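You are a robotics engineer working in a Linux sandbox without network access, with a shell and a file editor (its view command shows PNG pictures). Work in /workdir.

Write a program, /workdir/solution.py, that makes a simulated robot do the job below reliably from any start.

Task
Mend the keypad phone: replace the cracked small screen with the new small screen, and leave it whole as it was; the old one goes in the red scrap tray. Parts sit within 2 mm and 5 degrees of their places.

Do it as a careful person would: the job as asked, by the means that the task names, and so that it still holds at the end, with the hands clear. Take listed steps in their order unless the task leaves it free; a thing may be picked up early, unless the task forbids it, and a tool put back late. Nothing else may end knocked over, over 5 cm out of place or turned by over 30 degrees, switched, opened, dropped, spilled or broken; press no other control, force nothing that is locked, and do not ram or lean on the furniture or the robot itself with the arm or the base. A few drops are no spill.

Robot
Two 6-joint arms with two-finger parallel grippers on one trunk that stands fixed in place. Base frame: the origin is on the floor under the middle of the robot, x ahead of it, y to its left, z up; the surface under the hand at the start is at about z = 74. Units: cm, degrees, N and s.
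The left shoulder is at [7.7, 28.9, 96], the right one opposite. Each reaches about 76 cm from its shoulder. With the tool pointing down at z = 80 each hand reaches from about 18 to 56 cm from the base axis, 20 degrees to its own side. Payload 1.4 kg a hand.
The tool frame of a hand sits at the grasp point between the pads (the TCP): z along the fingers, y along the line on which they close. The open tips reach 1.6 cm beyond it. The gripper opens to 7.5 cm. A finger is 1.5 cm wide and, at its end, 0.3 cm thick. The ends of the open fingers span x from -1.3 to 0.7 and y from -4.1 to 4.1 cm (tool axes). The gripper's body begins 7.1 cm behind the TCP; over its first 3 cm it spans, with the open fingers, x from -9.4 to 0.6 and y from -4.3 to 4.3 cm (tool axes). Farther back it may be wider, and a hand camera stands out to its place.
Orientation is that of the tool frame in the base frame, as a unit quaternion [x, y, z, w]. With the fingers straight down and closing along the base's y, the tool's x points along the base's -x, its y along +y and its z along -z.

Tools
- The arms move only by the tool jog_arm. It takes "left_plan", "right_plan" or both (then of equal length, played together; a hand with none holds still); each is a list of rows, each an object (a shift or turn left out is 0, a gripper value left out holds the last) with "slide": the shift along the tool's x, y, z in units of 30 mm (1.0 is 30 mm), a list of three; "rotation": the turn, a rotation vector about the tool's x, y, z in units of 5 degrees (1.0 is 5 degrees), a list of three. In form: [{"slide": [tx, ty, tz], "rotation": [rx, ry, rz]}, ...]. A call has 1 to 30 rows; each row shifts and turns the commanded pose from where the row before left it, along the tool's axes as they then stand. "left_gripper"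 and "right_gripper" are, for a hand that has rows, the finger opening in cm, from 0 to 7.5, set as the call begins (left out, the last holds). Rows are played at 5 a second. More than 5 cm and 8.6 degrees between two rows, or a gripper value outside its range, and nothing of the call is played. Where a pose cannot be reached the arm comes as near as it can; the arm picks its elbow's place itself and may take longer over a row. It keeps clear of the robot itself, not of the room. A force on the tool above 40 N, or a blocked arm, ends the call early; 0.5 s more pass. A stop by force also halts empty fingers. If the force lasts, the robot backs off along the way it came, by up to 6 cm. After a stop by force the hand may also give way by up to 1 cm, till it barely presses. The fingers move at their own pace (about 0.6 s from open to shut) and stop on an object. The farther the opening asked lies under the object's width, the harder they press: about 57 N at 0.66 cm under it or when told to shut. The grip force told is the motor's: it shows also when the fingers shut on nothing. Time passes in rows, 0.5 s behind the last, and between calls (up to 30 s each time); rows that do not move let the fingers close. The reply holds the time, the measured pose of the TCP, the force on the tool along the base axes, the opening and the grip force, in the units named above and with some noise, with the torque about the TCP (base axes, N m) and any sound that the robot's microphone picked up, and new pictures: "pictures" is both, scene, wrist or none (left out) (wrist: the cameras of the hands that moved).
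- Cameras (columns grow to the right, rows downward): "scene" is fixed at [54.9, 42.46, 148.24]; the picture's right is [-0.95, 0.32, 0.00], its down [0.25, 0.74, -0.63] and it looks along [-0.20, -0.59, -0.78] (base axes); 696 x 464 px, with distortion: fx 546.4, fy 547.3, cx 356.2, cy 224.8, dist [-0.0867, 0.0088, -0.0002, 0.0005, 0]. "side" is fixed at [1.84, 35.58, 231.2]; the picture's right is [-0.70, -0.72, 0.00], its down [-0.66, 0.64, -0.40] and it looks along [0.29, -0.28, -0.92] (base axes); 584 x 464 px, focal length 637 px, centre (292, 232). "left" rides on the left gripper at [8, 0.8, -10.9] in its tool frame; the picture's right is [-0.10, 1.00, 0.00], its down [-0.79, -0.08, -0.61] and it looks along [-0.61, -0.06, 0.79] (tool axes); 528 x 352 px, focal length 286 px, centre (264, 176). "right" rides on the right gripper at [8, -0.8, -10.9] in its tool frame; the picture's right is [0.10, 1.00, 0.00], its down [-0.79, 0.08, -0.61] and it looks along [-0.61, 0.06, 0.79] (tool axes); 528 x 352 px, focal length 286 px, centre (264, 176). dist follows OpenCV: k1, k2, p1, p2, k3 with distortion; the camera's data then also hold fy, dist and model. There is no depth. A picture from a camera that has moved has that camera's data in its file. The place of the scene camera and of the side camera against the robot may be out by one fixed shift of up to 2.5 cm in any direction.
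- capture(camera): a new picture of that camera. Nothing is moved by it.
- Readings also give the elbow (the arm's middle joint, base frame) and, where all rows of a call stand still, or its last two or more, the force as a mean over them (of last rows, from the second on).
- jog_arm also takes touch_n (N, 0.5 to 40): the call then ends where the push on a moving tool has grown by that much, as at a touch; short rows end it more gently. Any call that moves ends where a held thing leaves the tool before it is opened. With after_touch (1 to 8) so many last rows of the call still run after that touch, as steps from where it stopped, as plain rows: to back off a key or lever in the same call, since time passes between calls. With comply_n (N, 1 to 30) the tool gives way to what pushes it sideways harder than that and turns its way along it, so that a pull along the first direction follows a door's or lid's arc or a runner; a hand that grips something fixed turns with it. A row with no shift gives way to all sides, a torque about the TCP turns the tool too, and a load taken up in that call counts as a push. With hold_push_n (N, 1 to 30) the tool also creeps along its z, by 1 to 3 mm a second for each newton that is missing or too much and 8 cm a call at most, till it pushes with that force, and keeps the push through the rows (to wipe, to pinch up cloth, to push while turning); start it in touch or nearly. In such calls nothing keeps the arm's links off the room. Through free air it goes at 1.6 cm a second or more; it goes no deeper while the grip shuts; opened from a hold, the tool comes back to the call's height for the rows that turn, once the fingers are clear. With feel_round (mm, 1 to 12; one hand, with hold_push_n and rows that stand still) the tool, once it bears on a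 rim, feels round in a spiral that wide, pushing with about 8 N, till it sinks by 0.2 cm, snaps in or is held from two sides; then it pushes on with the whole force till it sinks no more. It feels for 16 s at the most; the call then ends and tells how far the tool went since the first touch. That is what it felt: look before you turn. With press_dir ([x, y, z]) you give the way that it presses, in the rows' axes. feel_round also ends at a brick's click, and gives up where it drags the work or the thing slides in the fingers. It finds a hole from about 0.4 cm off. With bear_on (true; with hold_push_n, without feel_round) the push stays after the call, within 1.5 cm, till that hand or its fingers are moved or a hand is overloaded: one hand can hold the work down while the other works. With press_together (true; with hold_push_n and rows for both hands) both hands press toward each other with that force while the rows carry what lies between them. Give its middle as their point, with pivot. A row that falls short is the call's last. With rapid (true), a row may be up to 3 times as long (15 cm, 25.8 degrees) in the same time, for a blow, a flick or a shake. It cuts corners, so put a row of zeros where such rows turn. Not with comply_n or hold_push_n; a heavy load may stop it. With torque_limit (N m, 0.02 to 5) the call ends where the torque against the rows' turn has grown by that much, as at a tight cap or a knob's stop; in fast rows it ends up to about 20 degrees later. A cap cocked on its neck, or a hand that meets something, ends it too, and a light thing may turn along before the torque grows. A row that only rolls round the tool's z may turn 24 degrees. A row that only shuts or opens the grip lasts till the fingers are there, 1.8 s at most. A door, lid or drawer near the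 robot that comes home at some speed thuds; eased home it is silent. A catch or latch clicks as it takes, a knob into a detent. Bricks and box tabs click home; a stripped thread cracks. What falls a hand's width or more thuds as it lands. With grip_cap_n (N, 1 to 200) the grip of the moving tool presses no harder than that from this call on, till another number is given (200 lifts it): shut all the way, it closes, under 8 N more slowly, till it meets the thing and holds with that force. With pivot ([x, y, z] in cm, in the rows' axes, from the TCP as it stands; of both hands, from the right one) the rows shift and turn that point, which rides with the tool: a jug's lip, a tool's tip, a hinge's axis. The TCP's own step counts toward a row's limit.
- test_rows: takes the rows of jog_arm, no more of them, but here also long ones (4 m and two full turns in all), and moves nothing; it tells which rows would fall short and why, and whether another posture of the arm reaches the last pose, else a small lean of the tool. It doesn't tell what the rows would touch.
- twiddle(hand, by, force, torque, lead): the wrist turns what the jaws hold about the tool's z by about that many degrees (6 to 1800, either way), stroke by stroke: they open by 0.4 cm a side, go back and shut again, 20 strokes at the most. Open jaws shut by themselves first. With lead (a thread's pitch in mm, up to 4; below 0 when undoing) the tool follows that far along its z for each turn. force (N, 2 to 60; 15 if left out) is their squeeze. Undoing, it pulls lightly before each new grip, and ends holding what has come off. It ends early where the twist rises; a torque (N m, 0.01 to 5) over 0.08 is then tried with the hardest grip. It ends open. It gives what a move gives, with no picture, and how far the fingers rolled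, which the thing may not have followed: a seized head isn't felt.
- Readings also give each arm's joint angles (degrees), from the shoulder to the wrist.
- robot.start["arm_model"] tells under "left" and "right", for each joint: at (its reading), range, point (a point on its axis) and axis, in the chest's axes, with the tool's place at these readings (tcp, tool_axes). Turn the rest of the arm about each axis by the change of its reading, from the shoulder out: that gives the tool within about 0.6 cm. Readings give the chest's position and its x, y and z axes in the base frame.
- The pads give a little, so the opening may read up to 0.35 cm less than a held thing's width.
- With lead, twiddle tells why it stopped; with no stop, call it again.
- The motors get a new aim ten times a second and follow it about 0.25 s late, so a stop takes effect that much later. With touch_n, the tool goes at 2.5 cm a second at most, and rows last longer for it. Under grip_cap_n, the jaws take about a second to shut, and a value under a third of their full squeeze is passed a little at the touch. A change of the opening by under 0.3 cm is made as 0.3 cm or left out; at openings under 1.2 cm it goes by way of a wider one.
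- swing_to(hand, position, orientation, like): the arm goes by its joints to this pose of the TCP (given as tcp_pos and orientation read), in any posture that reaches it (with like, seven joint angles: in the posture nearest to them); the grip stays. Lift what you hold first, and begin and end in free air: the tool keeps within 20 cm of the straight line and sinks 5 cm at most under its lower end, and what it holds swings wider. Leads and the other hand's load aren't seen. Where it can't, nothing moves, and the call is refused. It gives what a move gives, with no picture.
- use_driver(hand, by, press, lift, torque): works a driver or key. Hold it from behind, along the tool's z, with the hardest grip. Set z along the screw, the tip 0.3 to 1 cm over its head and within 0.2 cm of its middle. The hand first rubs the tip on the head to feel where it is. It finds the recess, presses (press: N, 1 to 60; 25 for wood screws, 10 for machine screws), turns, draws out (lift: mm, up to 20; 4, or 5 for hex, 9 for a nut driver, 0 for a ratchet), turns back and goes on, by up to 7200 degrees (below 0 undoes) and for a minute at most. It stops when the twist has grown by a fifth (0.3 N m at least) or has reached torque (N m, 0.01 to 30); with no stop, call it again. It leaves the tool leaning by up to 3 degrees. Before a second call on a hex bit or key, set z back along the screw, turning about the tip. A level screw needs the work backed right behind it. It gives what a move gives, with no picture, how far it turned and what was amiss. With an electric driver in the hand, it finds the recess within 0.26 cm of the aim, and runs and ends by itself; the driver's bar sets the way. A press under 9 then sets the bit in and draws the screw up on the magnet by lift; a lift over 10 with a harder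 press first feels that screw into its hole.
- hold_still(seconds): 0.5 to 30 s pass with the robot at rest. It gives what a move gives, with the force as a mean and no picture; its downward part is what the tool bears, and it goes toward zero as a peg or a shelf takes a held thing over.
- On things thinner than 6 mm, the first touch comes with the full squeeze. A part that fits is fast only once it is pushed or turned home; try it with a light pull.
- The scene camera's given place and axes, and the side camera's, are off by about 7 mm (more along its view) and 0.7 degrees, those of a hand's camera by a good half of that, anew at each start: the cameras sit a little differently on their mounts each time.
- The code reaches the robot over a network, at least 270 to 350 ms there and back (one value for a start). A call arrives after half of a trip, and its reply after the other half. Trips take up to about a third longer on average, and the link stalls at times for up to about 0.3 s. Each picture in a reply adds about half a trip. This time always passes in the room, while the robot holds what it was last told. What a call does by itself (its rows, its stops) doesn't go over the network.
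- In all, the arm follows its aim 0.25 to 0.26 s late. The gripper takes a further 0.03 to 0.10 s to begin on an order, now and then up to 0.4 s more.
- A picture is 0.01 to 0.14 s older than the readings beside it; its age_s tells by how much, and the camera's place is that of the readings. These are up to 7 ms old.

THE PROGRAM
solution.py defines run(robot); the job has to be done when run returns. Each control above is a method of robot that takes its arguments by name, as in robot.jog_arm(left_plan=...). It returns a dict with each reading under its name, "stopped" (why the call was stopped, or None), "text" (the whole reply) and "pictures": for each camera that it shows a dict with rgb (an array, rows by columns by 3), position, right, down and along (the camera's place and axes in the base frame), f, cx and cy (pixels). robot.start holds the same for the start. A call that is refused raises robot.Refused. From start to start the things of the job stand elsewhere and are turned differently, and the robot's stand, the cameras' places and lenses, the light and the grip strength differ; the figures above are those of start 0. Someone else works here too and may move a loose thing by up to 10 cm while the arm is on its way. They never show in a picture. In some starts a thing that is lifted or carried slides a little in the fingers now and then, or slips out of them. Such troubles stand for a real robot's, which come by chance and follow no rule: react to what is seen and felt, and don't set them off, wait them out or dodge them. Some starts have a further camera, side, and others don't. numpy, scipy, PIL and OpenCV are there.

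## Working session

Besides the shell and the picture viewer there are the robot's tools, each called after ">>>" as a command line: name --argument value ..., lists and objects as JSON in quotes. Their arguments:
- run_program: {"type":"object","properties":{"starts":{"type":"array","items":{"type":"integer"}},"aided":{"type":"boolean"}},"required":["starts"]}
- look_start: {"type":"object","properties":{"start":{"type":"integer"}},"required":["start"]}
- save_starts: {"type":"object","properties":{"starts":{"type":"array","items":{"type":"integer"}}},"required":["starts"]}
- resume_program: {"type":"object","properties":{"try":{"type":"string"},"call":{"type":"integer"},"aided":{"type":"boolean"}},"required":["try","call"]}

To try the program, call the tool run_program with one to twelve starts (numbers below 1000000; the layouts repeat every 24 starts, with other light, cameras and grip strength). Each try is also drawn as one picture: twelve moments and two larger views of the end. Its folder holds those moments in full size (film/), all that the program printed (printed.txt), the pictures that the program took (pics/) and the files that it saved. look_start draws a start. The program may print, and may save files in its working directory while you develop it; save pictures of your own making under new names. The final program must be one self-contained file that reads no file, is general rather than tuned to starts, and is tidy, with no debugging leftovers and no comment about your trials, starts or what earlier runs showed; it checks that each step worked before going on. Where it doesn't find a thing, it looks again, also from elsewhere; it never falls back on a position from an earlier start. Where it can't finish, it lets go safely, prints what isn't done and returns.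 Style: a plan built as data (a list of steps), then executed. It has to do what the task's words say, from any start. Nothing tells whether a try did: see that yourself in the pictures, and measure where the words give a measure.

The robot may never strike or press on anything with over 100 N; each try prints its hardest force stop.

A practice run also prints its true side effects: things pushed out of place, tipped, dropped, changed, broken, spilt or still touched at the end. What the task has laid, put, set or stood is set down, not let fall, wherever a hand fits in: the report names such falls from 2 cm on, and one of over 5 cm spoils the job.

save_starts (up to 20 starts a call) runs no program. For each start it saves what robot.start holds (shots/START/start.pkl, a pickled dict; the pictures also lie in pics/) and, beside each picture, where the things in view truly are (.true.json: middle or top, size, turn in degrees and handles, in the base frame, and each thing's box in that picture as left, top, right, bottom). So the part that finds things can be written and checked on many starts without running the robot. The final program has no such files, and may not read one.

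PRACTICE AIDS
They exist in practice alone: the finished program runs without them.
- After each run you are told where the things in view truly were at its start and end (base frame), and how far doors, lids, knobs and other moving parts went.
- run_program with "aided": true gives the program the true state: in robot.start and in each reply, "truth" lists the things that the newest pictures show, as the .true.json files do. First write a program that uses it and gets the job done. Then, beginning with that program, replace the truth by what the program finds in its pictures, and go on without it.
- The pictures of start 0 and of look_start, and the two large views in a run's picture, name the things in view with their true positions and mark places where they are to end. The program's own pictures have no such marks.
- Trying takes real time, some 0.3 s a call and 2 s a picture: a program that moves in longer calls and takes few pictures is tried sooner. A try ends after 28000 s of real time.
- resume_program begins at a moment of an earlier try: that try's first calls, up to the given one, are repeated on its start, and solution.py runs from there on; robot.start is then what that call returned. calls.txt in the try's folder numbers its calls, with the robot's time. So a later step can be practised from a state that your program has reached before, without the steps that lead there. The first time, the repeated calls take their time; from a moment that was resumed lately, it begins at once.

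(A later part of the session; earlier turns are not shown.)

```bash
cd /workdir; ls; wc -l src/*.py; cat mk.sh; cat src/a_geom.py src/b_vision.py
```

```text
__pycache__
dev
final.py
lay.py
mk.sh
pics
runs
shots
solution.py
src
start0
   97 src/a_geom.py
  242 src/b_vision.py
  151 src/c_hand.py
   71 src/d_models.py
  402 src/e_job.py
  963 total
#!/bin/sh
cd /workdir
cat src/a_geom.py src/b_vision.py src/c_hand.py src/d_models.py src/e_job.py > final.py
cat final.py "$@" > solution.py
python -m py_compile solution.py
from contextlib import suppress

import cv2
import numpy as np
from numpy.linalg import inv, norm
from scipy.ndimage import gaussian_filter1d
from scipy.spatial.transform import Rotation

# ---------------------------------------------------------------- geometry (cm, degrees)


def turn(axis, degrees):
    return Rotation.from_euler(axis, degrees, degrees=True).as_matrix()


def pose(p=(0, 0, 0), R=np.eye(3)):
    T = np.eye(4)
    T[:3, :3], T[:3, 3] = R, p
    return T


def flat(x, y, z, yaw=0.0):
    """A level pose."""
    return pose((x, y, z), turn("z", yaw))


def up(height):
    return pose((0, 0, height))


def yaw_of(T):
    return np.degrees(np.arctan2(T[1, 0], T[0, 0]))


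def tilt_of(T):
    return np.degrees(np.arccos(min(T[2, 2], 1.0)))


def levelled(T, z):
    return flat(T[0, 3], T[1, 3], z, yaw_of(T))


def apply(T, points):
    return points @ T[:3, :3].T + T[:3, 3]


def to_pose(v):
    """The pose of a shift and a rotation vector."""
    return pose(v[:3], Rotation.from_rotvec(v[3:], degrees=True).as_matrix())


def to_vector(T):
    return np.r_[T[:3, 3], Rotation.from_matrix(T[:3, :3]).as_rotvec(degrees=True)]


def spread(*sigmas):
    return np.diag(np.square(sigmas))


class Chain:
    """Forward and inverse kinematics of one arm, from the robot's own arm model."""

    def __init__(self, start, side):
        model = start["arm_model"][side]
        used = norm(model["axis"], axis=1) > 0.5
        chest = pose(start["chest position"], Rotation.from_matrix(np.transpose(start["chest axes"])).as_matrix())
        axes = np.array(model["axis"])[used] @ chest[:3, :3].T
        self.axes = axes / norm(axes, axis=1, keepdims=True)
        self.points = apply(chest, np.array(model["point"])[used])
        self.home, self.limits = np.array(model["at"])[used], np.array(model["range"])[used]
        self.tool = chest @ pose(model["tcp"], Rotation.from_matrix(np.transpose(model["tool_axes"])).as_matrix())

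    def forward(self, q, about=None):
        """The tool pose, and the joints' effect on the point `about` (the TCP if left out)."""
        T, axes, points = np.eye(4), [], []
        turns = Rotation.from_rotvec(self.axes * (q - self.home)[:, None], degrees=True).as_matrix()
        for axis, point, R in zip(self.axes, self.points, turns):
            axes.append(T[:3, :3] @ axis)
            points.append(apply(T, point))
            T = T @ pose(point - R @ point, R)
        T = T @ self.tool
        arms = (T[:3, 3] if about is None else about) - np.array(points)
        return T, np.vstack([np.radians(np.cross(axes, arms)).T, np.transpose(axes)])

    def inverse(self, goal, q):
        """Joint angles for a tool pose, found from q on; None if there are none."""
        for _ in range(50):
            T, J = self.forward(q)
            error = np.r_[goal[:3, 3] - T[:3, 3], to_vector(goal @ inv(T))[3:]]
            if np.abs(error).max() < 1e-3:
                return q
            step = np.linalg.solve(J.T @ J + 1e-5 * np.eye(6), J.T @ error)
            q = q + step * min(1.0, 15 / np.abs(step).max())
            q[2] = max(q[2], 16.0)
        return None


# ---------------------------------------------------------------- fitting outline models to pictures

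TABLE = 74.0
CELL = 0.25
BENCH = np.stack(np.meshgrid(np.arange(20, 66, CELL), np.arange(-48, 48, CELL), [0.0], indexing="ij"), -1)[:, :, 0]
MAT = np.array([115.0, 145.0, 125.0])
LIGHT = np.array([1.0, 1.0, 1.0]) / 3
BLUE = np.array([-0.5, -0.5, 1.0])
YELLOW = np.array([0.5, 0.3, -0.8])
GREEN = np.array([-0.6, 1.0, -0.4])
RED = np.array([1.0, -0.5, -0.5])
DARK = -LIGHT
MARK, TOP, FOOT, GROOVE = range(4)


def likeness(rgb, colour):
    """How like this colour the pixels are (0 to 1), with leeway for light and shade."""
    r, g, b = np.moveaxis(np.log((rgb + 20) / np.float32(np.add(colour, 20))), -1, 0)
    leeway = 0.07 + 0.15 * np.ptp(np.log(np.add(colour, 20)))
    return np.exp(-0.5 * (((r - g) ** 2 + (b - g) ** 2) / leeway ** 2 + ((r + g + b) / 1.4) ** 2))


class Model:
    """A thing as coloured patches, boxes that hide what lies behind, and edges where a colour cue drops."""

    at, along, outward, cue, kind, bevel, bias, owner, edge = (
        property(lambda self, columns=columns: self.rows[:, columns]) for columns in np.s_[0:3, 3:6, 6:9, 9:12, 12, 13, 14, 15, 16])

    def __init__(self, pitch=0.2):
        self.pitch, self.patches, self.boxes, self.rows = pitch, [], np.zeros((0, 2, 3)), np.zeros((0, 17))

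    def patch(self, colour, z, *rects, absent=False):
        self.patches.append((colour, absent, z, rects))
        return self

    def line(self, a, b, outward, cue, kind=MARK, bevel=0.0):
        a, b = np.array(a, float), np.array(b, float)
        count = max(2, round(norm(b - a) / self.pitch))
        shared = np.r_[(b - a) / norm(b - a), outward, cue, kind, bevel, 0, len(self.boxes) - 1, len(self.rows)]
        self.rows = np.vstack([self.rows, [np.r_[a + (b - a) * (k + 0.5) / count, shared] for k in range(count)]])
        return self

    def add(self, other, at, edges=True):
        """Set another model at a point of this one; without its edges it only hides."""
        if edges:
            self.rows = np.vstack([self.rows, other.rows + np.r_[at, np.zeros(12), len(self.boxes), len(self.rows)]])
            self.patches += [(*look, z + at[2], np.add(rects, np.c_[at[:2]])) for *look, z, rects in other.patches]
        self.boxes = np.vstack([self.boxes, other.boxes + at])
        return self

    def rect(self, xs, ys, z, cue, sides="nfrl", corner=0.15, kind=MARK, bevel=0.0):
        """The near, far, right and left edges of a level rectangle."""
        (x0, x1), (y0, y1), b, c = xs, ys, bevel, corner
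        ends = {"n": ((x0 + b, y0 + c), (x0 + b, y1 - c), (-1, 0, 0)), "f": ((x1 - b, y0 + c), (x1 - b, y1 - c), (1, 0, 0)),
                "r": ((x0 + c, y0 + b), (x1 - c, y0 + b), (0, -1, 0)), "l": ((x0 + c, y1 - b), (x1 - c, y1 - b), (0, 1, 0))}
        for side in sides:
            start, end, outward = ends[side]
            self.line((*start, z - b), (*end, z - b), outward, cue, kind, b)
        return self

    def box(self, xs, ys, zs, cue=None, top="nfrl", foot="nfrl", corner=0.15, bevel=0.0):
        """A box; with a cue, its top and foot edges count wherever they form its outline."""
        self.boxes = np.vstack([self.boxes, [np.transpose([xs, ys, zs])]])
        if cue is not None:
            self.rect(xs, ys, zs[1], cue, top, corner, TOP, bevel).rect(xs, ys, zs[0], cue, foot, corner, FOOT)
        return self

    def hole(self, xs, ys, zs, cue, top="nfrl", foot="nfrl", corner=0.15):
        """A recess or window; the cue is that of what shows through it."""
        first = len(self.rows)
        self.rect(xs, ys, zs[1], cue, top, corner, TOP).rect(xs, ys, zs[0], cue, foot, corner, FOOT)
        self.rows[first:, 6:12] *= -1
        return self

    def extent(self):
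        """Half the length and half the width."""
        return np.abs(self.boxes[..., :2]).max((0, 1))

    def outline(self, eye):
        """Edge points as seen from the eye, their outward normals, and which of them form an edge."""
        normal = np.cross(self.along, self.at - eye)
        normal *= (np.sign((normal * self.outward).sum(1)) / norm(normal, axis=1))[:, None]
        facing = ((eye - self.at) * self.outward).sum(1) > 0
        return self.at + normal * self.bevel[:, None], normal, self.kind != np.where(facing, TOP, FOOT)

    def hides(self, eye, points, owner=None):
        rays = points - eye + 1e-9
        spans = (self.boxes[None] - eye) / rays[:, None, None, :]
        enter, leave = spans.min(2).max(2), spans.max(2).min(2)
        hit = (enter < leave) & (leave > 0) & (enter < 1 - 0.12 / norm(rays, axis=1, keepdims=True))
        if owner is not None:
            hit &= owner[:, None] != np.arange(len(self.boxes))
        return hit.any(1)


class View:
    """One picture, colour-balanced on the bench mat. Poses here are in the camera's frame."""

    def __init__(self, picture):
        rgb = picture["rgb"].astype(np.float32)
        r, g, b = np.moveaxis(rgb, 2, 0)
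        mat = (g > 1.05 * r) & (g > 1.03 * b) & (g > 50)
        self.rgb = rgb * (MAT / np.median(rgb[mat], axis=0)).astype(np.float32) if mat.mean() > 0.02 else rgb
        self.soft = cv2.GaussianBlur(self.rgb, (0, 0), 0.6)
        self.f, self.centre = picture["f"], np.array([picture["cx"], picture["cy"]]) - 0.5
        axes = np.transpose([picture["right"], picture["down"], picture["along"]])
        self.stated = pose(picture["position"], Rotation.from_matrix(axes).as_matrix())
        self.masked = np.zeros(rgb.shape[:2], np.uint8)

    def pixels(self, points):
        return points[..., :2] / points[..., 2:] * self.f + self.centre

    def from_above(self, camera, colour, z, unseen, absent=False):
        """How like (or unlike) this colour each cell of the bench looks, taken to lie at height z."""
        like = np.where(self.masked, unseen, np.abs(absent - likeness(self.soft, colour))).astype(np.float32)
        seen = apply(inv(camera), BENCH + (0, 0, z))
        px = np.where(seen[..., 2:] > 3, self.pixels(seen), -9).astype(np.float32)
        return cv2.remap(like, px, None, cv2.INTER_LINEAR, borderValue=unseen)

    def search(self, camera, model, z, allowed=True):
        """The level pose at height z where the model's patches match best, and how well (0 to 1)."""
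        maps = [self.from_above(camera, colour, z + height, 0.1, absent) * allowed for colour, absent, height, _ in model.patches]
        half = int(norm(model.extent()) / CELL) + 6
        cells = np.moveaxis(np.mgrid[-half:half + 1, -half:half + 1], 0, -1) * CELL
        best = None, 0.0
        for yaw in range(-90, 90, 6):
            x, y = np.moveaxis(cells @ turn("z", yaw)[:2, :2], -1, 0)
            score = 1.0
            for like, (*_, rects) in zip(maps, model.patches):
                inside = np.any([(x0 <= x) & (x <= x1) & (y0 <= y) & (y <= y1) for (x0, x1), (y0, y1) in rects], 0)
                score = score * np.maximum(cv2.filter2D(like, -1, inside / inside.sum()), 0.01) ** (1 / len(maps))
            if score.max() > best[1]:
                best = flat(*BENCH[np.unravel_index(score.argmax(), score.shape)][:2], z, yaw), score.max()
        return best

    def edges(self, model, T, others=()):
        """The model's edge points in plain sight: indices, places, pixels and pixel normals."""
        eye = inv(T)[:3, 3]
        points, normal, used = model.outline(eye)
        seen = apply(T, points)
        px = self.pixels(seen)
        i = np.flatnonzero(used & (seen[:, 2] > 3) & (px > 4).all(1) & (px < np.array(self.masked.shape[::-1]) - 5).all(1))
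        free = self.masked[tuple(px[i, ::-1].round().astype(int).T)] == 0
        for aside in (-2.5, 2.5):
            near = points[i] + normal[i] * aside * seen[i, 2:] / self.f
            free &= ~model.hides(eye, near, model.owner[i])
            for other, To in others:
                free &= ~other.hides(inv(To)[:3, 3], apply(inv(To) @ T, near))
        i = i[free]
        along = self.pixels(apply(T, points[i] + 0.01 * model.along[i])) - px[i]
        across = np.c_[-along[:, 1], along[:, 0]] / norm(along, axis=1, keepdims=True)
        across *= np.sign(((self.pixels(apply(T, points[i] + 0.01 * normal[i])) - px[i]) * across).sum(1))[:, None]
        return i, points[i], px[i], across

    def offsets(self, model, i, px, across, reach):
        """How far along each normal the picture has its edge, and whether it has one."""
        steps = np.arange(-reach - 3, reach + 3.01, 0.5)
        grid = px[:, None] + steps[None, :, None] * across[:, None]
        along = np.c_[across[:, 1], -across[:, 0]][:, None]
        colours = sum(cv2.remap(self.rgb, (grid + k * along).astype(np.float32), None, cv2.INTER_LINEAR,
                                borderMode=cv2.BORDER_REPLICATE) for k in (-1, 0, 1)) / 3
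        profile = np.einsum("nmc,nc->nm", colours, model.cue[i])
        drop = np.where((model.kind[i] == GROOVE)[:, None], -4 * gaussian_filter1d(profile, 1.8, axis=1, order=2),
                        -2 * gaussian_filter1d(profile, 1.4, axis=1, order=1))
        a, b, c, steps = drop[:, 5:-7], drop[:, 6:-6], drop[:, 7:-5], steps[6:-6]
        merit = np.where((b >= a) & (b > c) & (b > 1.5), b, 0) * np.exp(-(steps / reach) ** 2)
        best = np.arange(len(i)), merit.argmax(1)
        a, b, c = a[best], b[best], c[best]
        return steps[best[1]] + 0.25 * (a - c) / np.minimum(a - 2 * b + c, -1e-6) - model.bias[i], merit[best] > 0

    def learn(self, model, T):
        """From a thing at a known pose, learn how far this camera's blur shifts each of its edges."""
        i, _, px, across = self.edges(model, T)
        offset, found = self.offsets(model, i, px, across, 2)
        for edge in np.unique(model.edge[i]):
            its = model.edge[i] == edge
            if found[its].sum() >= max(3, 0.7 * its.sum()):
                model.bias[model.edge == edge] += np.median(offset[its & found])

    def slopes(self, T, points, across):
        """Pixel motion along the normals for a small move of the model in its own axes."""
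        seen = apply(T, points)
        shift = np.c_[across, -(across * seen[:, :2]).sum(1) / seen[:, 2]] * (self.f / seen[:, 2:]) @ T[:3, :3]
        return np.c_[shift, np.radians(np.cross(points, shift))]

    def refine(self, model, T, expected, doubt, others=(), reaches=(6, 4, 3, 2, 2)):
        """Pull the model from T onto the picture's edges: pose, its covariance, share of edges met."""
        prior = inv(doubt)
        for reach in reaches:
            i, points, px, across = self.edges(model, T, others)
            if len(i) < 12:
                return expected, doubt, 0.0
            offset, found = self.offsets(model, i, px, across, reach)
            goal = (px * across).sum(1) + offset
            for k in range(5):
                miss = goal - (self.pixels(apply(T, points)) * across).sum(1)
                J = self.slopes(T, points, across)
                weighted = J.T * (found / (1 + (miss / max(0.7, 0.8 * reach * 0.7 ** k)) ** 2) ** 2)
                H = weighted @ J + prior
                T = T @ to_pose(np.linalg.solve(H, weighted @ miss - prior @ to_vector(inv(expected) @ T)))
        met, lengthwise = found & (np.abs(miss) < 0.8), np.abs(model.along[i, 0]) > 0.5
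        return T, inv(H), min(met[group].mean() for group in (lengthwise, ~lengthwise) if group.sum() >= 6)

    def scan(self, model, T, shift, turns=(0,), scales=(1,), others=()):
        """The pose near T whose edges lie best on the picture's, by sliding them over it."""
        smooth = cv2.GaussianBlur(self.rgb, (0, 0), 1.8)
        slope = np.dstack([cv2.Sobel(smooth, -1, 1, 0), cv2.Sobel(smooth, -1, 0, 1)]) / 8 * (self.masked == 0)[..., None]
        slope = np.pad(slope, ((shift, shift), (shift, shift), (0, 0)))
        best, result = 0.0, T
        for angle in turns:
            for scale in scales:
                guess = T @ flat(0, 0, 0, angle)
                guess[:3, 3] *= scale
                i, _, px, across = self.edges(model, guess, others)
                some = np.flatnonzero(model.kind[i] != GROOVE)[::2]
                if len(some) < 8:
                    continue
                score = sum(np.clip(-slope[y:y + 2 * shift + 1:2, x:x + 2 * shift + 1:2] @ np.outer(n, cue).ravel() / 4, -0.3, 1)
                            for (x, y), n, cue in zip(px[some].round().astype(int), across[some], model.cue[i[some]])) / len(some)
                if score.max() > best:
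                    y, x = np.unravel_index(score.argmax(), score.shape)
                    ray = np.r_[(px.mean(0) - self.centre) / self.f, 1]
                    swing = Rotation.align_vectors([ray + np.r_[2 * x - shift, 2 * y - shift, 0] / self.f], [ray])[0]
                    best, result = score.max(), pose(R=swing.as_matrix()) @ guess
        return result


def fingers(width):
    """The outline of both fingers at this opening, in the tool's frame."""
    model = Model(pitch=0.1)
    for side in (-1, 1):
        corners = (np.array(FINGER) + [0, width / 2, 0]) * [1, side, 1]
        outwards = (0, side, 0), (0, side, 0), (1, 0, 0), (0, -side, 0), (0, -side, 0)
        for a, b, outward, spare in zip(corners, corners[1:], outwards, (0.08, 0.1, 0.4, 0.18, 0.05)):
            model.line(a + spare * (b - a), b - spare * (b - a), outward, DARK)
    return model


FINGER = [(0.513, 1.359, -2.6), (0.513, 0.739, -1.124), (0.513, 0.261, 1.543),
          (0.513, -0.012, 1.543), (-0.779, -0.015, 1.543), (-3.767, 0.107, -2.0)]
```

```bash
cd /workdir; cat src/c_hand.py src/d_models.py
```

```text
# ---------------------------------------------------------------- one arm with its camera

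PITCH = 20.0
# The "tip" frame lies between the fingertips' lowest corners. It is level, with x ahead, when the
# tool leans outward by PITCH, which is what lets the arms reach the phone with a bent elbow.
TIP = pose((FINGER[3][0], 0, FINGER[3][2]), (turn("y", -PITCH) @ np.diag([-1.0, 1.0, -1.0])).T)
CAMERA_BACK = np.array([12.0, 0, -11.0])  # in the tool's frame
BODY_CORNER = 17.0, 86.0  # x and z of the robot's own front, which the camera has to clear
OPEN = 7.5
STILL = {"slide": [0, 0, 0]}


class Trouble(Exception):
    """An action did not have the result that it should have had."""


class Hand:
    """Moves a hand by true poses. Its readings are corrected by a Kalman filter over six joint
    errors and a shift of the base, which learns from the things that the hand's camera sees."""

    def __init__(self, robot, side):
        self.robot, self.side, self.chain = robot, side, Chain(robot.start, side)
        self.sign = 1 if side == "left" else -1
        self.q = self.chain.home
        self.errors, self.doubt = np.zeros(9), spread(2, 2, 3, 3, 1.2, 1.2, 2.5, 2.5, 0.3)
        self.note(robot.start)
        self.command = self.read
        self.calibrate(View(robot.start["pictures"][side]))

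    def calibrate(self, view):
        """Find where the camera truly sits, from the fingers in its picture."""
        model, stated = fingers(self.width), inv(view.stated) @ self.read
        T = stated.copy()
        T[:3, 3] = view.scan(model, stated, 22, scales=(0.94, 0.97, 1, 1.03, 1.06))[:3, 3]
        T, _, share = view.refine(model, T, stated, spread(0.5, 0.5, 0.5, 0.15, 0.15, 0.15), reaches=(10, 8, 6, 4, 3, 2, 2))
        self.mount = inv(T)
        return share

    def note(self, reply):
        side = self.side
        self.reply, self.width = reply, reply[side + "_width"]
        self.read = pose(reply[side + "_tcp_pos"], Rotation.from_quat(reply[side + "_orientation"]).as_matrix())
        q = self.chain.inverse(self.read, self.q)
        if q is not None:
            travel = np.abs(q - self.q)
            slack = np.minimum(travel, [0.12, 0.04, 0.04, 0.04, 0.06, 0.06]) + 0.01 * travel + 0.01
            self.doubt, self.q = self.doubt + spread(*slack, 0, 0, 0), q

    def tool(self):
        return pose(self.errors[6:]) @ self.chain.forward(self.q + self.errors[:6])[0]

    def tip(self):
        return self.tool() @ TIP

    def camera(self):
        return self.tool() @ self.mount

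    def joints_for(self, tip):
        """The joint readings at which the tip has this pose; None if the arm cannot take it with ease."""
        tool = pose(-self.errors[6:]) @ tip @ inv(TIP)
        q = self.chain.inverse(tool, self.q + self.errors[:6])
        if q is None or (apply(tool, CAMERA_BACK)[::2] < BODY_CORNER).all():
            return None
        q = q - self.errors[:6]
        return q if 20 < q[2] < 165 and (q > self.chain.limits[:, 0] + 2).all() and (q < self.chain.limits[:, 1] - 2).all() else None

    def ease(self, *tips):
        """The least elbow bend over these poses; 0 if one is out of reach."""
        return min(0 if q is None else q[2] for q in map(self.joints_for, tips))

    def bearing(self, place):
        x, y = place[:2, 3] - self.errors[6:8] - self.chain.points[0, :2]
        return np.degrees(np.arctan2(y, x))

    def viewpoint(self, place, height):
        """A pose from which this place shows above the fingers in the picture; None if there is none."""
        above = flat(*place[:3, 3], np.clip(self.bearing(place), -50, 50)) @ up(height)
        return next((T for back in (0, 3, 6, 9, -3, -6) if self.ease(T := above @ flat(3.9 - 0.81 * height - back, 0, 0)) > 40), None)

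    def rows_to(self, tip, step):
        goal = self.chain.forward(self.joints_for(tip))[0]
        shift, swing = goal[:3, 3] - self.command[:3, 3], to_vector(inv(self.command) @ goal)[3:]
        count = int(np.ceil(max(norm(shift) / step, norm(swing) / 6, 1e-6)))
        rows = []
        for k in range(count):
            axes = self.command[:3, :3] @ Rotation.from_rotvec(swing * k / count, degrees=True).as_matrix()
            rows.append({"slide": list(axes.T @ shift / count / 3), "rotation": list(swing / count / 5)})
        self.command = goal
        return rows

    def play(self, rows, grip=None, **options):
        """Play rows; tells why they ended early, if they did."""
        if grip is not None:
            options[self.side + "_gripper"] = float(grip)
        for first in range(0, len(rows), 30):
            try:
                self.note(self.robot.jog_arm(**{self.side + "_plan": rows[first:first + 30]}, **options))
                ended = self.reply["stopped"] or "out of reach" in self.reply["text"] and "out of reach"
            except self.robot.Refused as refusal:
                ended = str(refusal)
            if ended or "hold_push_n" in options:
                self.command = self.read
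            if ended:
                return ended
        return None

    def go(self, *tips, step=2.0, pressing=False, **options):
        """Move the tip through these poses, by at most `step` a row. In free air, the arm's
        falling short of its command is learnt and made up for in the next move."""
        if not self.ease(*tips):
            raise Trouble(f"the {self.side} hand cannot reach there")
        ended = self.play([row for tip in tips for row in self.rows_to(tip, step)], **options)
        short = to_vector(inv(self.command) @ self.read)
        if not pressing:
            self.command = self.command @ to_pose(short * (0.4 if norm(short[:3]) < 0.5 else 1.0))
        if ended and not ("touch_n" in options and "as was asked" in ended):
            raise Trouble(f"the {self.side} hand was stopped: {ended}")

    def travel(self, tip, height, **options):
        """Go to a pose with the tip no lower than `height` while it moves across."""
        here = self.tip()
        self.go(*(up(max(height - T[2, 3], 0)) @ T for T in (here, tip)), tip, **options)

    def grip(self, width, **options):
        self.play([STILL] * (7 if width == 0 else 3), grip=width, **options)

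    def look(self):
        view = View(self.robot.capture(camera=self.side)["pictures"][self.side])
        for side in (-1, 1):
            corners = (np.array(FINGER + [(-3.0, 0.1, -7.0), (0.5, 4.5, -7.0), (0.5, 3.2, -5.2)]) + [0, self.width / 2, 0]) * [1, side, 1]
            cv2.fillPoly(view.masked, [view.pixels(apply(inv(self.mount), corners)).round().astype(np.int32)], 1)
        view.masked[int(view.pixels(apply(inv(self.mount), np.array([0.5, 0, -5.5])))[1]):] = 1
        view.masked = cv2.dilate(view.masked, np.ones((7, 7), np.uint8))
        return view

    def sight(self, view, model, place, doubt, others=(), scan=None):
        """Fit a thing that is believed to lie at `place`. Returns its new place and the share of
        its edges that were met; a good fit also corrects the readings."""
        J = np.c_[self.chain.forward(self.q + self.errors[:6], place[:3, 3] - self.errors[6:])[1], np.eye(6, 3)]
        effect = -np.vstack([place[:3, :3].T @ J[:3], place[:3, :3].T @ J[3:]])
        total = effect @ self.doubt @ effect.T + doubt
        expected = inv(self.camera()) @ place
        T = view.scan(model, expected, *scan, others=others) if scan else expected
        T, left, share = view.refine(model, T, expected, total, others)
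        if share > GOOD_FIT:
            gain = self.doubt @ effect.T @ inv(total)
            self.errors = self.errors + gain @ to_vector(inv(expected) @ T)
            self.doubt = self.doubt - gain @ (total - left) @ gain.T
        return self.camera() @ T, share


# ---------------------------------------------------------------- what the things look like
# Each model has its origin under its middle and its x axis toward the phone's screen end.

WHITE, STEEL, BLACK, BRASS, ORANGE = (215, 215, 210), (150, 150, 145), (42, 42, 44), (130, 98, 22), (215, 140, 60)
COVER_BLUE, TRAY_RED, GOOD_GLASS, CRACKED_GLASS = (48, 64, 120), (172, 62, 56), (70, 103, 128), (68, 72, 80)


def span(half):
    return -half, half


def both_sides(xs, near, far):
    return (xs, (near, far)), (xs, (-far, -near))


def clamp_model():
    """The clamp with the phone's body and board in it."""
    model = Model().box(span(8.5), span(4.5), (0, 1.31), -GREEN, foot="", corner=1.0)
    for xs in (-6.69, -5.7), (5.7, 6.69):
        model.box(xs, span(1.78), (1.31, 2.27), YELLOW, corner=0.2)
    model.box((-8.5, -6.7), span(0.5), (1.3, 2.2))
    model.box(span(5.6), span(2.4), (1.8, 2.4), DARK, top="rl", foot="", corner=0.8)
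    model.hole(span(5.27), span(2.06), (2.51, 2.57), GREEN, foot="nrl", corner=0.2)
    model.rect((0.5, 1.05), span(0.82), 2.5, RED, "nrl", corner=0.1)
    for ys in (-1.8, -1.02), (1.02, 1.8):
        model.rect((0.38, 0.5), ys, 2.5, -GREEN, "n", corner=0.1)
    model.patch((108, 108, 110), 1.3, *both_sides(span(8), 3.0, 4.3)).patch(BRASS, 2.0, ((-6.8, -5.8), span(1.7)))
    return model.patch(MAT, 0.6, *both_sides(span(8), 5.0, 5.8))


def tray_model():
    model = Model(pitch=0.4).box(span(6.5), span(6), (0, 1.1), RED, foot="", corner=1.2)
    model.rect(span(6.35), span(5.84), 0, RED, corner=1.2, kind=FOOT)
    return model.patch(TRAY_RED, 0.8, (span(6.2), span(5.7))).patch(MAT, 0.8, *both_sides(span(6), 6.4, 7.2))


def screen_model(glass):
    model = Model(pitch=0.12).box(span(2.05), span(1.6), (0, 0.48)).rect(span(2.07), span(1.6), 0.48, LIGHT)
    model.rect((-1.4, 1.86), span(1.42), 0.48, DARK).rect((-2.0, -1.56), span(0.78), 0.48, YELLOW, corner=0.1)
    model.patch(glass, 0.48, ((-1.2, 1.7), span(1.25))).patch(ORANGE, 0.48, ((-2.0, -1.56), span(0.7)))
    return model.patch(WHITE, 0.48, *both_sides((-2.05, -1.45), 0.9, 1.55))


def keypad_model():
    top = 0.54
    model = Model().box(span(2.3), span(1.8), (0, 0.2)).box(span(2.07), span(1.56), (0, top))
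    model.rect(span(2.06), span(1.56), top, LIGHT, "nrl").patch(WHITE, top, ((-2, 0.9), span(1.5)))
    for side, cue, colour in (1, GREEN, (65, 150, 85)), (-1, RED, (185, 55, 50)):
        key = (0.935, 1.47), sorted((side * 0.53, side * 1.56))
        model.rect(*key, top, cue, "nf").patch(colour, top, key)
        model.line((-1.95, side * 0.527, top), (0.85, side * 0.527, top), (0, 1, 0), DARK, GROOVE)
    for x in -1.337, -0.585, 0.167:
        model.line((x, -1.4, top), (x, 1.4, top), (1, 0, 0), DARK, GROOVE)
    return model


def carrier_model():
    model = Model().box(span(5.45), span(2.15), (0, 0.57)).rect((0.3, 4.92), span(1.46), 0.57, DARK, "frl")
    model.rect((0, 5.27), span(2.045), 0.57, LIGHT - GREEN, "frl", kind=TOP).rect((-5.05, -0.15), span(1.98), 0.73, DARK, "rl")
    model.line((-5.19, -1.8, 0.57), (-5.19, 1.8, 0.57), (1, 0, 0), LIGHT, GROOVE)
    return model.patch(STEEL, 0.57, *both_sides((0.2, 5.1), 1.5, 2.0)).patch(BLACK, 0.7, *both_sides((-5, -0.3), 1.7, 2.0))


def cover_model():
    model = Model().box(span(5.6), span(2.395), (0, 1.1), BLUE, corner=0.8, bevel=0.16)
    model.rect((0.885, 4.52), span(1.503), 1.1, -BLUE).rect((-4.755, -0.48), span(1.612), 1.1, -BLUE, "nrl")
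    for frame in both_sides(span(5.2), 1.7, 2.3), (((-5.5, -4.8), span(2)), ((-0.4, 0.8), span(2)), ((4.6, 5.5), span(2))):
        model.patch(COVER_BLUE, 1.1, *frame)
    for gap in [((-4.5, -1.2), span(1.2))], [((1.2, 4.0), span(1.2))], both_sides(span(5), 3.0, 3.6):
        model.patch(COVER_BLUE, 1.1, *gap, absent=True)
    return model
```

```bash
cd /workdir; cat src/e_job.py
```

```text
# ---------------------------------------------------------------- the job

GOOD_FIT = 0.55
JUST_SEEN = spread(0.03, 0.03, 0.01, 0.03, 0.03, 0.1)
NEAR_SEAT = spread(0.2, 0.2, 0.2, 2, 2, 2)
LEFT_THERE = spread(1, 1, 0.03, 0.05, 0.05, 3)
ANYWHERE = spread(2, 2, 1, 8, 8, 8)
SMALL_SCAN = 8, (0,), (1,)
WIDE_SCAN = 36, (-8, -4, 0, 4, 8), (0.88, 0.94, 1, 1.06, 1.12)
FREE_HEIGHT = TABLE + 7
TRIES = 6


class Thing:
    """Something on the bench; `levels` are the heights over the bench at which it is sought."""

    def __init__(self, name, model, levels=(0,)):
        self.name, self.model, self.levels = name, model, levels
        self.place, self.lost = None, False

    def covers(self, points, margin=0.0):
        return (np.abs(apply(inv(self.place), points)[..., :2]) < self.model.extent() + margin).all(-1)

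    def missing(self):
        """Mark the thing as one to look for, and return the trouble to raise."""
        self.lost = True
        return Trouble(f"the {self.name} is not where it was")


class Part(Thing):
    """A part of the phone. `seat` is its pose in the clamp and `grip` that of the fingertips on it.
    From `entry` over the seat it begins to slide in, and `clearance` over it it is free to move across."""

    def __init__(self, name, model, seat, grip, leeway, width, entry, clearance, seated=True):
        super().__init__(name, model, levels=(0, 1.2, 2.5, 3.5))
        self.seat, self.grip, self.leeway, self.width = seat, grip, leeway, width
        self.entry, self.clearance = entry, clearance
        self.seated, self.holder, self.held = seated, None, None


class Job:
    def __init__(self, robot):
        self.hands = [Hand(robot, side) for side in ("left", "right")]
        self.worker, self.active = self.hands[0], list(self.hands)
        self.bare = np.zeros(BENCH.shape[:2], bool)
        self.clamp, self.tray = Thing("phone", clamp_model()), Thing("scrap tray", tray_model())
        screen = dict(seat=flat(2.6, 0, 2.5), grip=flat(-0.4, 0, 0.24), leeway=0.13, width=3.1, entry=0.15, clearance=1.0)
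        carrier = carrier_model().add(keypad_model(), (-2.6, 0, 0.6))
        self.parts = {
            "old": Part("cracked screen", screen_model(CRACKED_GLASS), **screen),
            "new": Part("new screen", screen_model(GOOD_GLASS), **screen, seated=False),
            "carrier": Part("carrier", carrier, up(2.5), flat(-0.8, 0, 0.32), 0.08, 4.0, 0.25, 1.3),
            "cover": Part("cover", cover_model(), up(2.45), flat(-0.4, 0, 0.4), 0.2, 4.7, 0.4, 1.8),
        }
        self.things = self.clamp, self.tray, *self.parts.values()

    # ---- seeing

    def update_places(self):
        for part in self.parts.values():
            if part.holder:
                part.place = part.holder.tip() @ part.held
            elif part.seated and self.clamp.place is not None:
                part.place = self.clamp.place @ part.seat

    def seat_error(self, part):
        return to_vector(inv(self.clamp.place @ part.seat) @ part.place)

    def fits(self, hand, view, thing, doubt, scan=SMALL_SCAN, unsure=None):
        """Fit a thing in the picture near its known place; tells whether it is there.
        The phone is fitted with the parts that sit in it, but for one whose seating is unsure."""
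        self.update_places()
        model = Model().add(thing.model, (0, 0, 0))
        for part in self.parts.values():
            if part.seated and thing is self.clamp:
                model.add(part.model, part.seat[:3, 3], edges=part is not unsure)
        held = [(part.model, inv(hand.camera()) @ part.place) for part in self.parts.values() if part.holder]
        place, share = hand.sight(view, model, thing.place, doubt, held, scan)
        if share > GOOD_FIT:
            self.update_places()
            thing.place = place
        return share > GOOD_FIT

    def see(self, hand, view, thing, *args, **options):
        if not self.fits(hand, view, thing, *args, **options):
            raise thing.missing()

    def see_held(self, hand, part):
        """Measure how the part sits in the fingers, where it may have slid. Returns the picture,
        or None if the part cannot be made out in it."""
        if hand.width < part.width - 1:
            raise Trouble(f"the {part.name} has left the fingers")
        view = hand.look()
        expected = inv(hand.mount) @ TIP @ part.held
        fits = [view.refine(part.model, expected, expected, spread(0.06, 0.04, 0.06, 0.2, 0.6, 0.2), reaches=(4, 3, 2, 2))]
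        if fits[0][2] < 0.7:
            guesses = (view.scan(part.model, expected @ pose(R=turn("y", pitch)), 24) for pitch in (0, -6, 6, -14, 14))
            fits += [view.refine(part.model, guess, expected, spread(0.5, 0.1, 0.5, 3, 8, 3)) for guess in guesses]
        T, _, share = max(fits, key=lambda fit: fit[2] + 0.1 * (fit is fits[0]))
        if share < GOOD_FIT:
            return None
        part.held = inv(TIP) @ hand.mount @ T
        return view

    def spot_in(self, hand, view, thing):
        """Search the whole picture for a thing by its colours; returns a rough place or None."""
        twins = [self.parts["old"], self.parts["new"]]
        twin = twins[thing is twins[0]] if thing in twins else None
        allowed = True if twin is None or twin.place is None else ~twin.covers(BENCH + (0, 0, twin.place[2, 3]), 1.0)
        place, score = max((view.search(hand.camera(), thing.model, TABLE + level, allowed) for level in thing.levels), key=lambda hit: hit[1])
        return place if score > 0.3 else None

    def identify(self, hand, view, thing):
        """Confirm a thing by its edges where its colours show, and measure how it lies."""
        before, thing.place = thing.place, self.spot_in(hand, view, thing)
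        loose = isinstance(thing, Part)
        found = thing.place is not None and self.fits(hand, view, thing, ANYWHERE if loose else 4 * LEFT_THERE, WIDE_SCAN)
        if found and loose and tilt_of(thing.place) < 3:
            thing.place = levelled(thing.place, thing.place[2, 3])
            found = self.fits(hand, view, thing, LEFT_THERE + spread(0, 0, 0.5, 0, 0, 0))
        if not found:
            thing.place = before
        return found

    def find(self, thing, first):
        """Look for a thing: near where it was, then all over the bench, and with either hand."""
        for hand in sorted(self.hands, key=lambda hand: hand is not first):
            stations = [] if thing.place is None else [(levelled(thing.place, TABLE), height) for height in (12, 18)]
            stations += [(flat(x, hand.sign * y, TABLE), 19) for x, y in ((50, 12), (50, 30), (36, 4), (36, 22))]
            for target, height in stations:
                view = self.look_at(hand, target, height)
                rough = view and self.spot_in(hand, view, thing)
                view = rough is not None and self.look_at(hand, rough, 3 + 1.1 * thing.model.extent()[0])
                if view and self.identify(hand, view, thing):
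                    thing.lost = False
                    return
        raise Trouble(f"the {thing.name} is not to be seen")

    def look_at(self, hand, target, height):
        viewpoint = hand.viewpoint(target, max(height, FREE_HEIGHT - target[2, 3]))
        if viewpoint is None:
            return None
        self.take_turn(hand)
        hand.travel(viewpoint, FREE_HEIGHT, grip=OPEN, step=3)
        return hand.look()

    def map_bench(self, hand, near):
        """Note where the mat is bare around this point."""
        if view := self.look_at(hand, flat(*near, TABLE), 17):
            like = view.from_above(hand.camera(), MAT, TABLE, np.nan)
            self.bare = np.where(np.isnan(like), self.bare, like > 0.25)

    def free_spot(self, part, hands, near):
        """The place on the bare mat, closest to `near`, at which these hands can work on the part."""
        bare = self.bare.copy()
        for thing in self.things:
            if thing is not part and thing.place is not None:
                bare &= ~thing.covers(BENCH + (0, 0, TABLE), 0.5)
        size = 2 * ((part.model.extent() + (1.0, 2.0)) / CELL).astype(int) + 1
        spots = BENCH[cv2.blur(np.float32(bare), tuple(size[::-1]), borderType=cv2.BORDER_CONSTANT) > 0.99][::7]
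        for x, y, _ in spots[np.argsort(norm(spots[:, :2] - near, axis=1))][:300]:
            if all(hand.ease(flat(x - 1, y, TABLE) @ part.grip, flat(x + 1, y, TABLE) @ part.grip) > 50 for hand in hands):
                return flat(x, y, TABLE)
        raise Trouble(f"there is no free place for the {part.name}")

    # ---- handling

    def take_turn(self, hand):
        """Move the other hand out of the way."""
        for other in self.active:
            if other is not hand:
                other.travel(flat(28, other.sign * 28, TABLE + 20), FREE_HEIGHT, step=3)
        self.active = [hand]

    def see_part(self, hand, part, doubt, scan):
        """Measure a part that is about to be taken; a seated one is measured together with the phone."""
        view = hand.look()
        if part.seated:
            self.see(hand, view, self.clamp, doubt, scan)
            self.update_places()
        else:
            self.see(hand, view, part, doubt, scan)

    def pick(self, hand, part, grip):
        """Close the fingers on the part's sides, just over the phone's rim if it sits in it, and lift it."""
        self.take_turn(hand)
        opening = part.width + 1.1
        hand.travel(up(3.5) @ part.place @ grip, FREE_HEIGHT, grip=opening, step=3)
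        self.see_part(hand, part, LEFT_THERE, WIDE_SCAN)
        hand.go(up(1.2) @ part.place @ grip, step=0.6)
        self.see_part(hand, part, JUST_SEEN, SMALL_SCAN)
        for _ in range(12):
            hand.go(part.place @ grip, step=0.4)
            self.see_part(hand, part, JUST_SEEN, SMALL_SCAN)
            if (np.abs(inv(part.place @ grip) @ hand.tip())[:3, 3] < (0.4, 0.2, part.leeway)).all():
                hand.grip(0, grip_cap_n=30)
                if abs(hand.width - part.width) < 0.15:
                    break
                hand.grip(opening)
                grip = up(0.04 if hand.width > part.width else -0.04) @ grip
        else:
            raise Trouble(f"the fingers get no hold of the {part.name}")
        part.holder, part.held, part.seated = hand, inv(hand.tip()) @ part.place, False
        hand.go(up(part.clearance) @ hand.tip(), step=0.4)
        self.see_held(hand, part)

    def carry(self, hand, part, goal):
        """Take the held part across, just high enough to clear the phone, to a pose."""
        tip = goal @ inv(part.held)
        hand.travel(tip, TABLE + part.seat[2, 3] + part.clearance + (tip - goal)[2, 3])
        return self.see_held(hand, part)

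    def let_go(self, hand, part, gap):
        part.place, part.holder = hand.tip() @ part.held, None
        hand.grip(part.width + gap)
        hand.go(up(1.0) @ hand.tip(), up(3.5) @ hand.tip(), step=0.8)

    def set_down(self, hand, part, spot):
        """Lower the held part till it touches, let go, and see where it has come to lie."""
        if not hand.ease(spot @ inv(part.held), up(3) @ spot @ inv(part.held)):
            part.held = inv(part.grip)
        self.carry(hand, part, up(1.5) @ spot)
        hand.go(up(-0.9) @ spot @ inv(part.held), step=0.2, pressing=True, touch_n=4)
        self.see_held(hand, part)
        self.update_places()
        if part.place[2, 3] > spot[2, 3] + 0.6:
            self.bare &= ~part.covers(BENCH + (0, 0, TABLE))
            raise Trouble(f"something is in the way of the {part.name}")
        self.let_go(hand, part, 1.2)
        part.place = levelled(part.place, spot[2, 3])
        self.see(hand, hand.look(), part, LEFT_THERE + spread(0, 0, 0.1, 0, 0, 0), WIDE_SCAN)

    def fetch(self, hand, part):
        """Get a part into this hand. If it lies out of easy reach, it is first moved to the middle
        of the bench, with the other hand or with a steeper or flatter grip."""
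        self.update_places()
        if hand.ease(part.place @ part.grip) < 32:
            ways = [(helper, part.grip @ pose(R=turn("y", lean))) for lean in (0, 20, -15) for helper in self.hands]
            helper, grip = next((way for way in ways if way[0].ease(part.place @ way[1]) > 32), (None, None))
            if helper is None:
                part.lost = True
                raise Trouble(f"neither hand reaches the {part.name}")
            near = (36, 0) if helper is not hand else (36, hand.sign * 12)
            self.map_bench(helper, near)
            spot = self.free_spot(part, [hand, helper], near)
            self.pick(helper, part, grip)
            self.set_down(helper, part, spot)
        self.pick(hand, part, part.grip)

    def insert(self, hand, part):
        """Line the held part up over its seat, press it in, and feel round if it catches on a rim."""

        def measure(view, *args):
            if view is None:
                raise Trouble(f"the {part.name} has turned in the fingers")
            self.see(hand, view, self.clamp, *args)
            return self.seat_error(part)

        def move(*offsets, **options):
            hand.go(*(self.clamp.place @ part.seat @ offset @ inv(part.held) for offset in offsets), **options)
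            return measure(self.see_held(hand, part), JUST_SEEN)

        measure(self.carry(hand, part, up(part.clearance) @ self.clamp.place @ part.seat), LEFT_THERE, WIDE_SCAN)
        move(up(part.clearance), step=0.4)
        for aside in 0, 0, -0.08, 0.08, 0, -0.14, 0.14, 0:
            for _ in range(6):
                miss = move(flat(aside, 0, part.entry + 0.25), step=0.3)
                if norm(miss[:2] - (aside, 0)) < 0.07 and abs(miss[5]) < 0.7:
                    break
            miss = move(flat(aside, 0, -0.25), step=0.12, pressing=True)
            if miss[2] >= part.entry / 2 and norm(miss[:2]) < 0.12:
                miss = move(flat(aside, 0, -0.55), step=0.12, pressing=True)
            if miss[2] < part.entry / 2:
                return
        raise Trouble(f"the {part.name} does not go into its seat")

    def check_seat(self, hand, part, height):
        """See that the part sits in its place, no more than `height` too high."""
        view = hand.look()
        self.see(hand, view, self.clamp, JUST_SEEN, unsure=part)
        self.update_places()
        part.seated = False
        self.see(hand, view, part, NEAR_SEAT)
        miss = self.seat_error(part)
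        part.seated = bool(norm(miss[:2]) < 0.15 and miss[2] < part.entry * 0.6 and norm(miss[3:]) < 2.5)
        if not part.seated or miss[2] > height:
            raise Trouble(f"the {part.name} does not sit right")

    def regroup(self):
        """After a trouble: empty the hands, and look for what has been lost sight of."""
        self.update_places()
        for part in self.parts.values():
            if hand := part.holder:
                hand.play([STILL] * 4)
                if hand.width < part.width - 1:
                    part.holder, part.lost = None, True
                else:
                    self.set_down(hand, part, self.free_spot(part, [hand], (36, hand.sign * 8)))
        for thing in self.things:
            if thing.lost:
                self.find(thing, self.active[0])

    def retire(self):
        """Put down what is still held, and take both hands clear."""
        for part in self.parts.values():
            if hand := part.holder:
                hand.play(hand.rows_to(up(-4) @ hand.tip(), 0.2) if hand.ease(up(-4) @ hand.tip()) else [], touch_n=4)
                hand.grip(part.width + 1.2)
        with suppress(Trouble):
            self.take_turn(None)

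    # ---- the steps of the plan; each does what is still to be done of it

    def survey(self):
        left, right = self.hands
        for thing, hand in (self.clamp, left), (self.parts["new"], left), (self.clamp, right), (self.tray, right):
            self.find(thing, hand)
        self.worker = max(self.hands, key=lambda hand: hand.ease(self.clamp.place @ self.parts["new"].seat))
        self.find(self.clamp, self.worker)

    def put_aside(self, name):
        part, near = self.parts[name], (36, self.worker.sign * 14)
        if part.seated or self.clamp.covers(part.place[:3, 3], 3.0):
            self.map_bench(self.worker, near)
            spot = self.free_spot(part, [self.worker], near)
            self.fetch(self.worker, part)
            self.set_down(self.worker, part, spot)

    def scrap(self, name):
        part, tray = self.parts[name], self.tray
        hand = max(self.hands, key=lambda hand: hand.ease(flat(*tray.place[:3, 3], hand.bearing(tray.place))))
        yaw = np.clip(hand.bearing(tray.place), -45, 45)
        if part.seated or not tray.covers(part.place[:3, 3], -3.0):
            self.fetch(hand, part)
            self.carry(hand, part, flat(*tray.place[:2, 3], TABLE + 3.5, yaw))
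            self.see(hand, hand.look(), tray, LEFT_THERE, WIDE_SCAN)
            self.set_down(hand, part, flat(*tray.place[:2, 3], TABLE + 0.4, yaw))
        if not tray.covers(part.place[:3, 3], -3.0):
            raise Trouble(f"the {part.name} is not in the {tray.name}")

    def fit(self, name):
        part, hand = self.parts[name], self.worker
        if not part.seated:
            self.fetch(hand, part)
            self.insert(hand, part)
            self.let_go(hand, part, 0.5)
            part.seated = True
            self.check_seat(hand, part, part.entry)

    def snap_shut(self, name):
        part, hand = self.parts[name], self.worker
        self.fit(name)
        bridge = part.seat @ flat(0.15, 0, 1.1)
        self.take_turn(hand)
        hand.travel(up(2.5) @ self.clamp.place @ bridge, FREE_HEIGHT, grip=0)
        hand.grip(0)
        self.see(hand, hand.look(), self.clamp, LEFT_THERE, WIDE_SCAN, unsure=part)
        for lift in 0.8, 0.3:
            hand.go(up(lift) @ self.clamp.place @ bridge, step=0.4)
            self.see(hand, hand.look(), self.clamp, JUST_SEEN, unsure=part)
        for push in 18, 22, 26, 30:
            hand.play([STILL] * 5, hold_push_n=push, press_dir=list(hand.tool()[:3, :3].T @ (0, 0, -1.0)))
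            if "snap" in hand.reply["text"]:
                break
        for lift in 2.5, 2.0:
            hand.go(up(lift) @ self.clamp.place @ bridge, step=0.6)
        hand.grip(OPEN)
        self.check_seat(hand, part, 0.06)


PLAN = [
    ("find the phone, the scrap tray and the new screen", Job.survey),
    ("take the cover off", Job.put_aside, "cover"),
    ("take the carrier off with the keypad on it", Job.put_aside, "carrier"),
    ("put the cracked screen in the scrap tray", Job.scrap, "old"),
    ("fit the new screen", Job.fit, "new"),
    ("put the carrier and the keypad back", Job.fit, "carrier"),
    ("put the cover back", Job.fit, "cover"),
    ("press the cover home", Job.snap_shut, "cover"),
]


def attempt(job, title, step, *arguments):
    """Do one step of the plan, regrouping after each trouble; tells whether it got done."""
    for _ in range(TRIES):
        try:
            job.regroup()
            step(job, *arguments)
            return True
        except Trouble as trouble:
            print(f"{title}: {trouble}")
    return False


def run(robot):
    job, steps = Job(robot), list(PLAN)
    while steps and attempt(job, *steps[0]):
        steps.pop(0)
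    job.retire()
    print("Not done: " + "; ".join(title for title, *_ in steps) if steps else "The phone is mended.")
```

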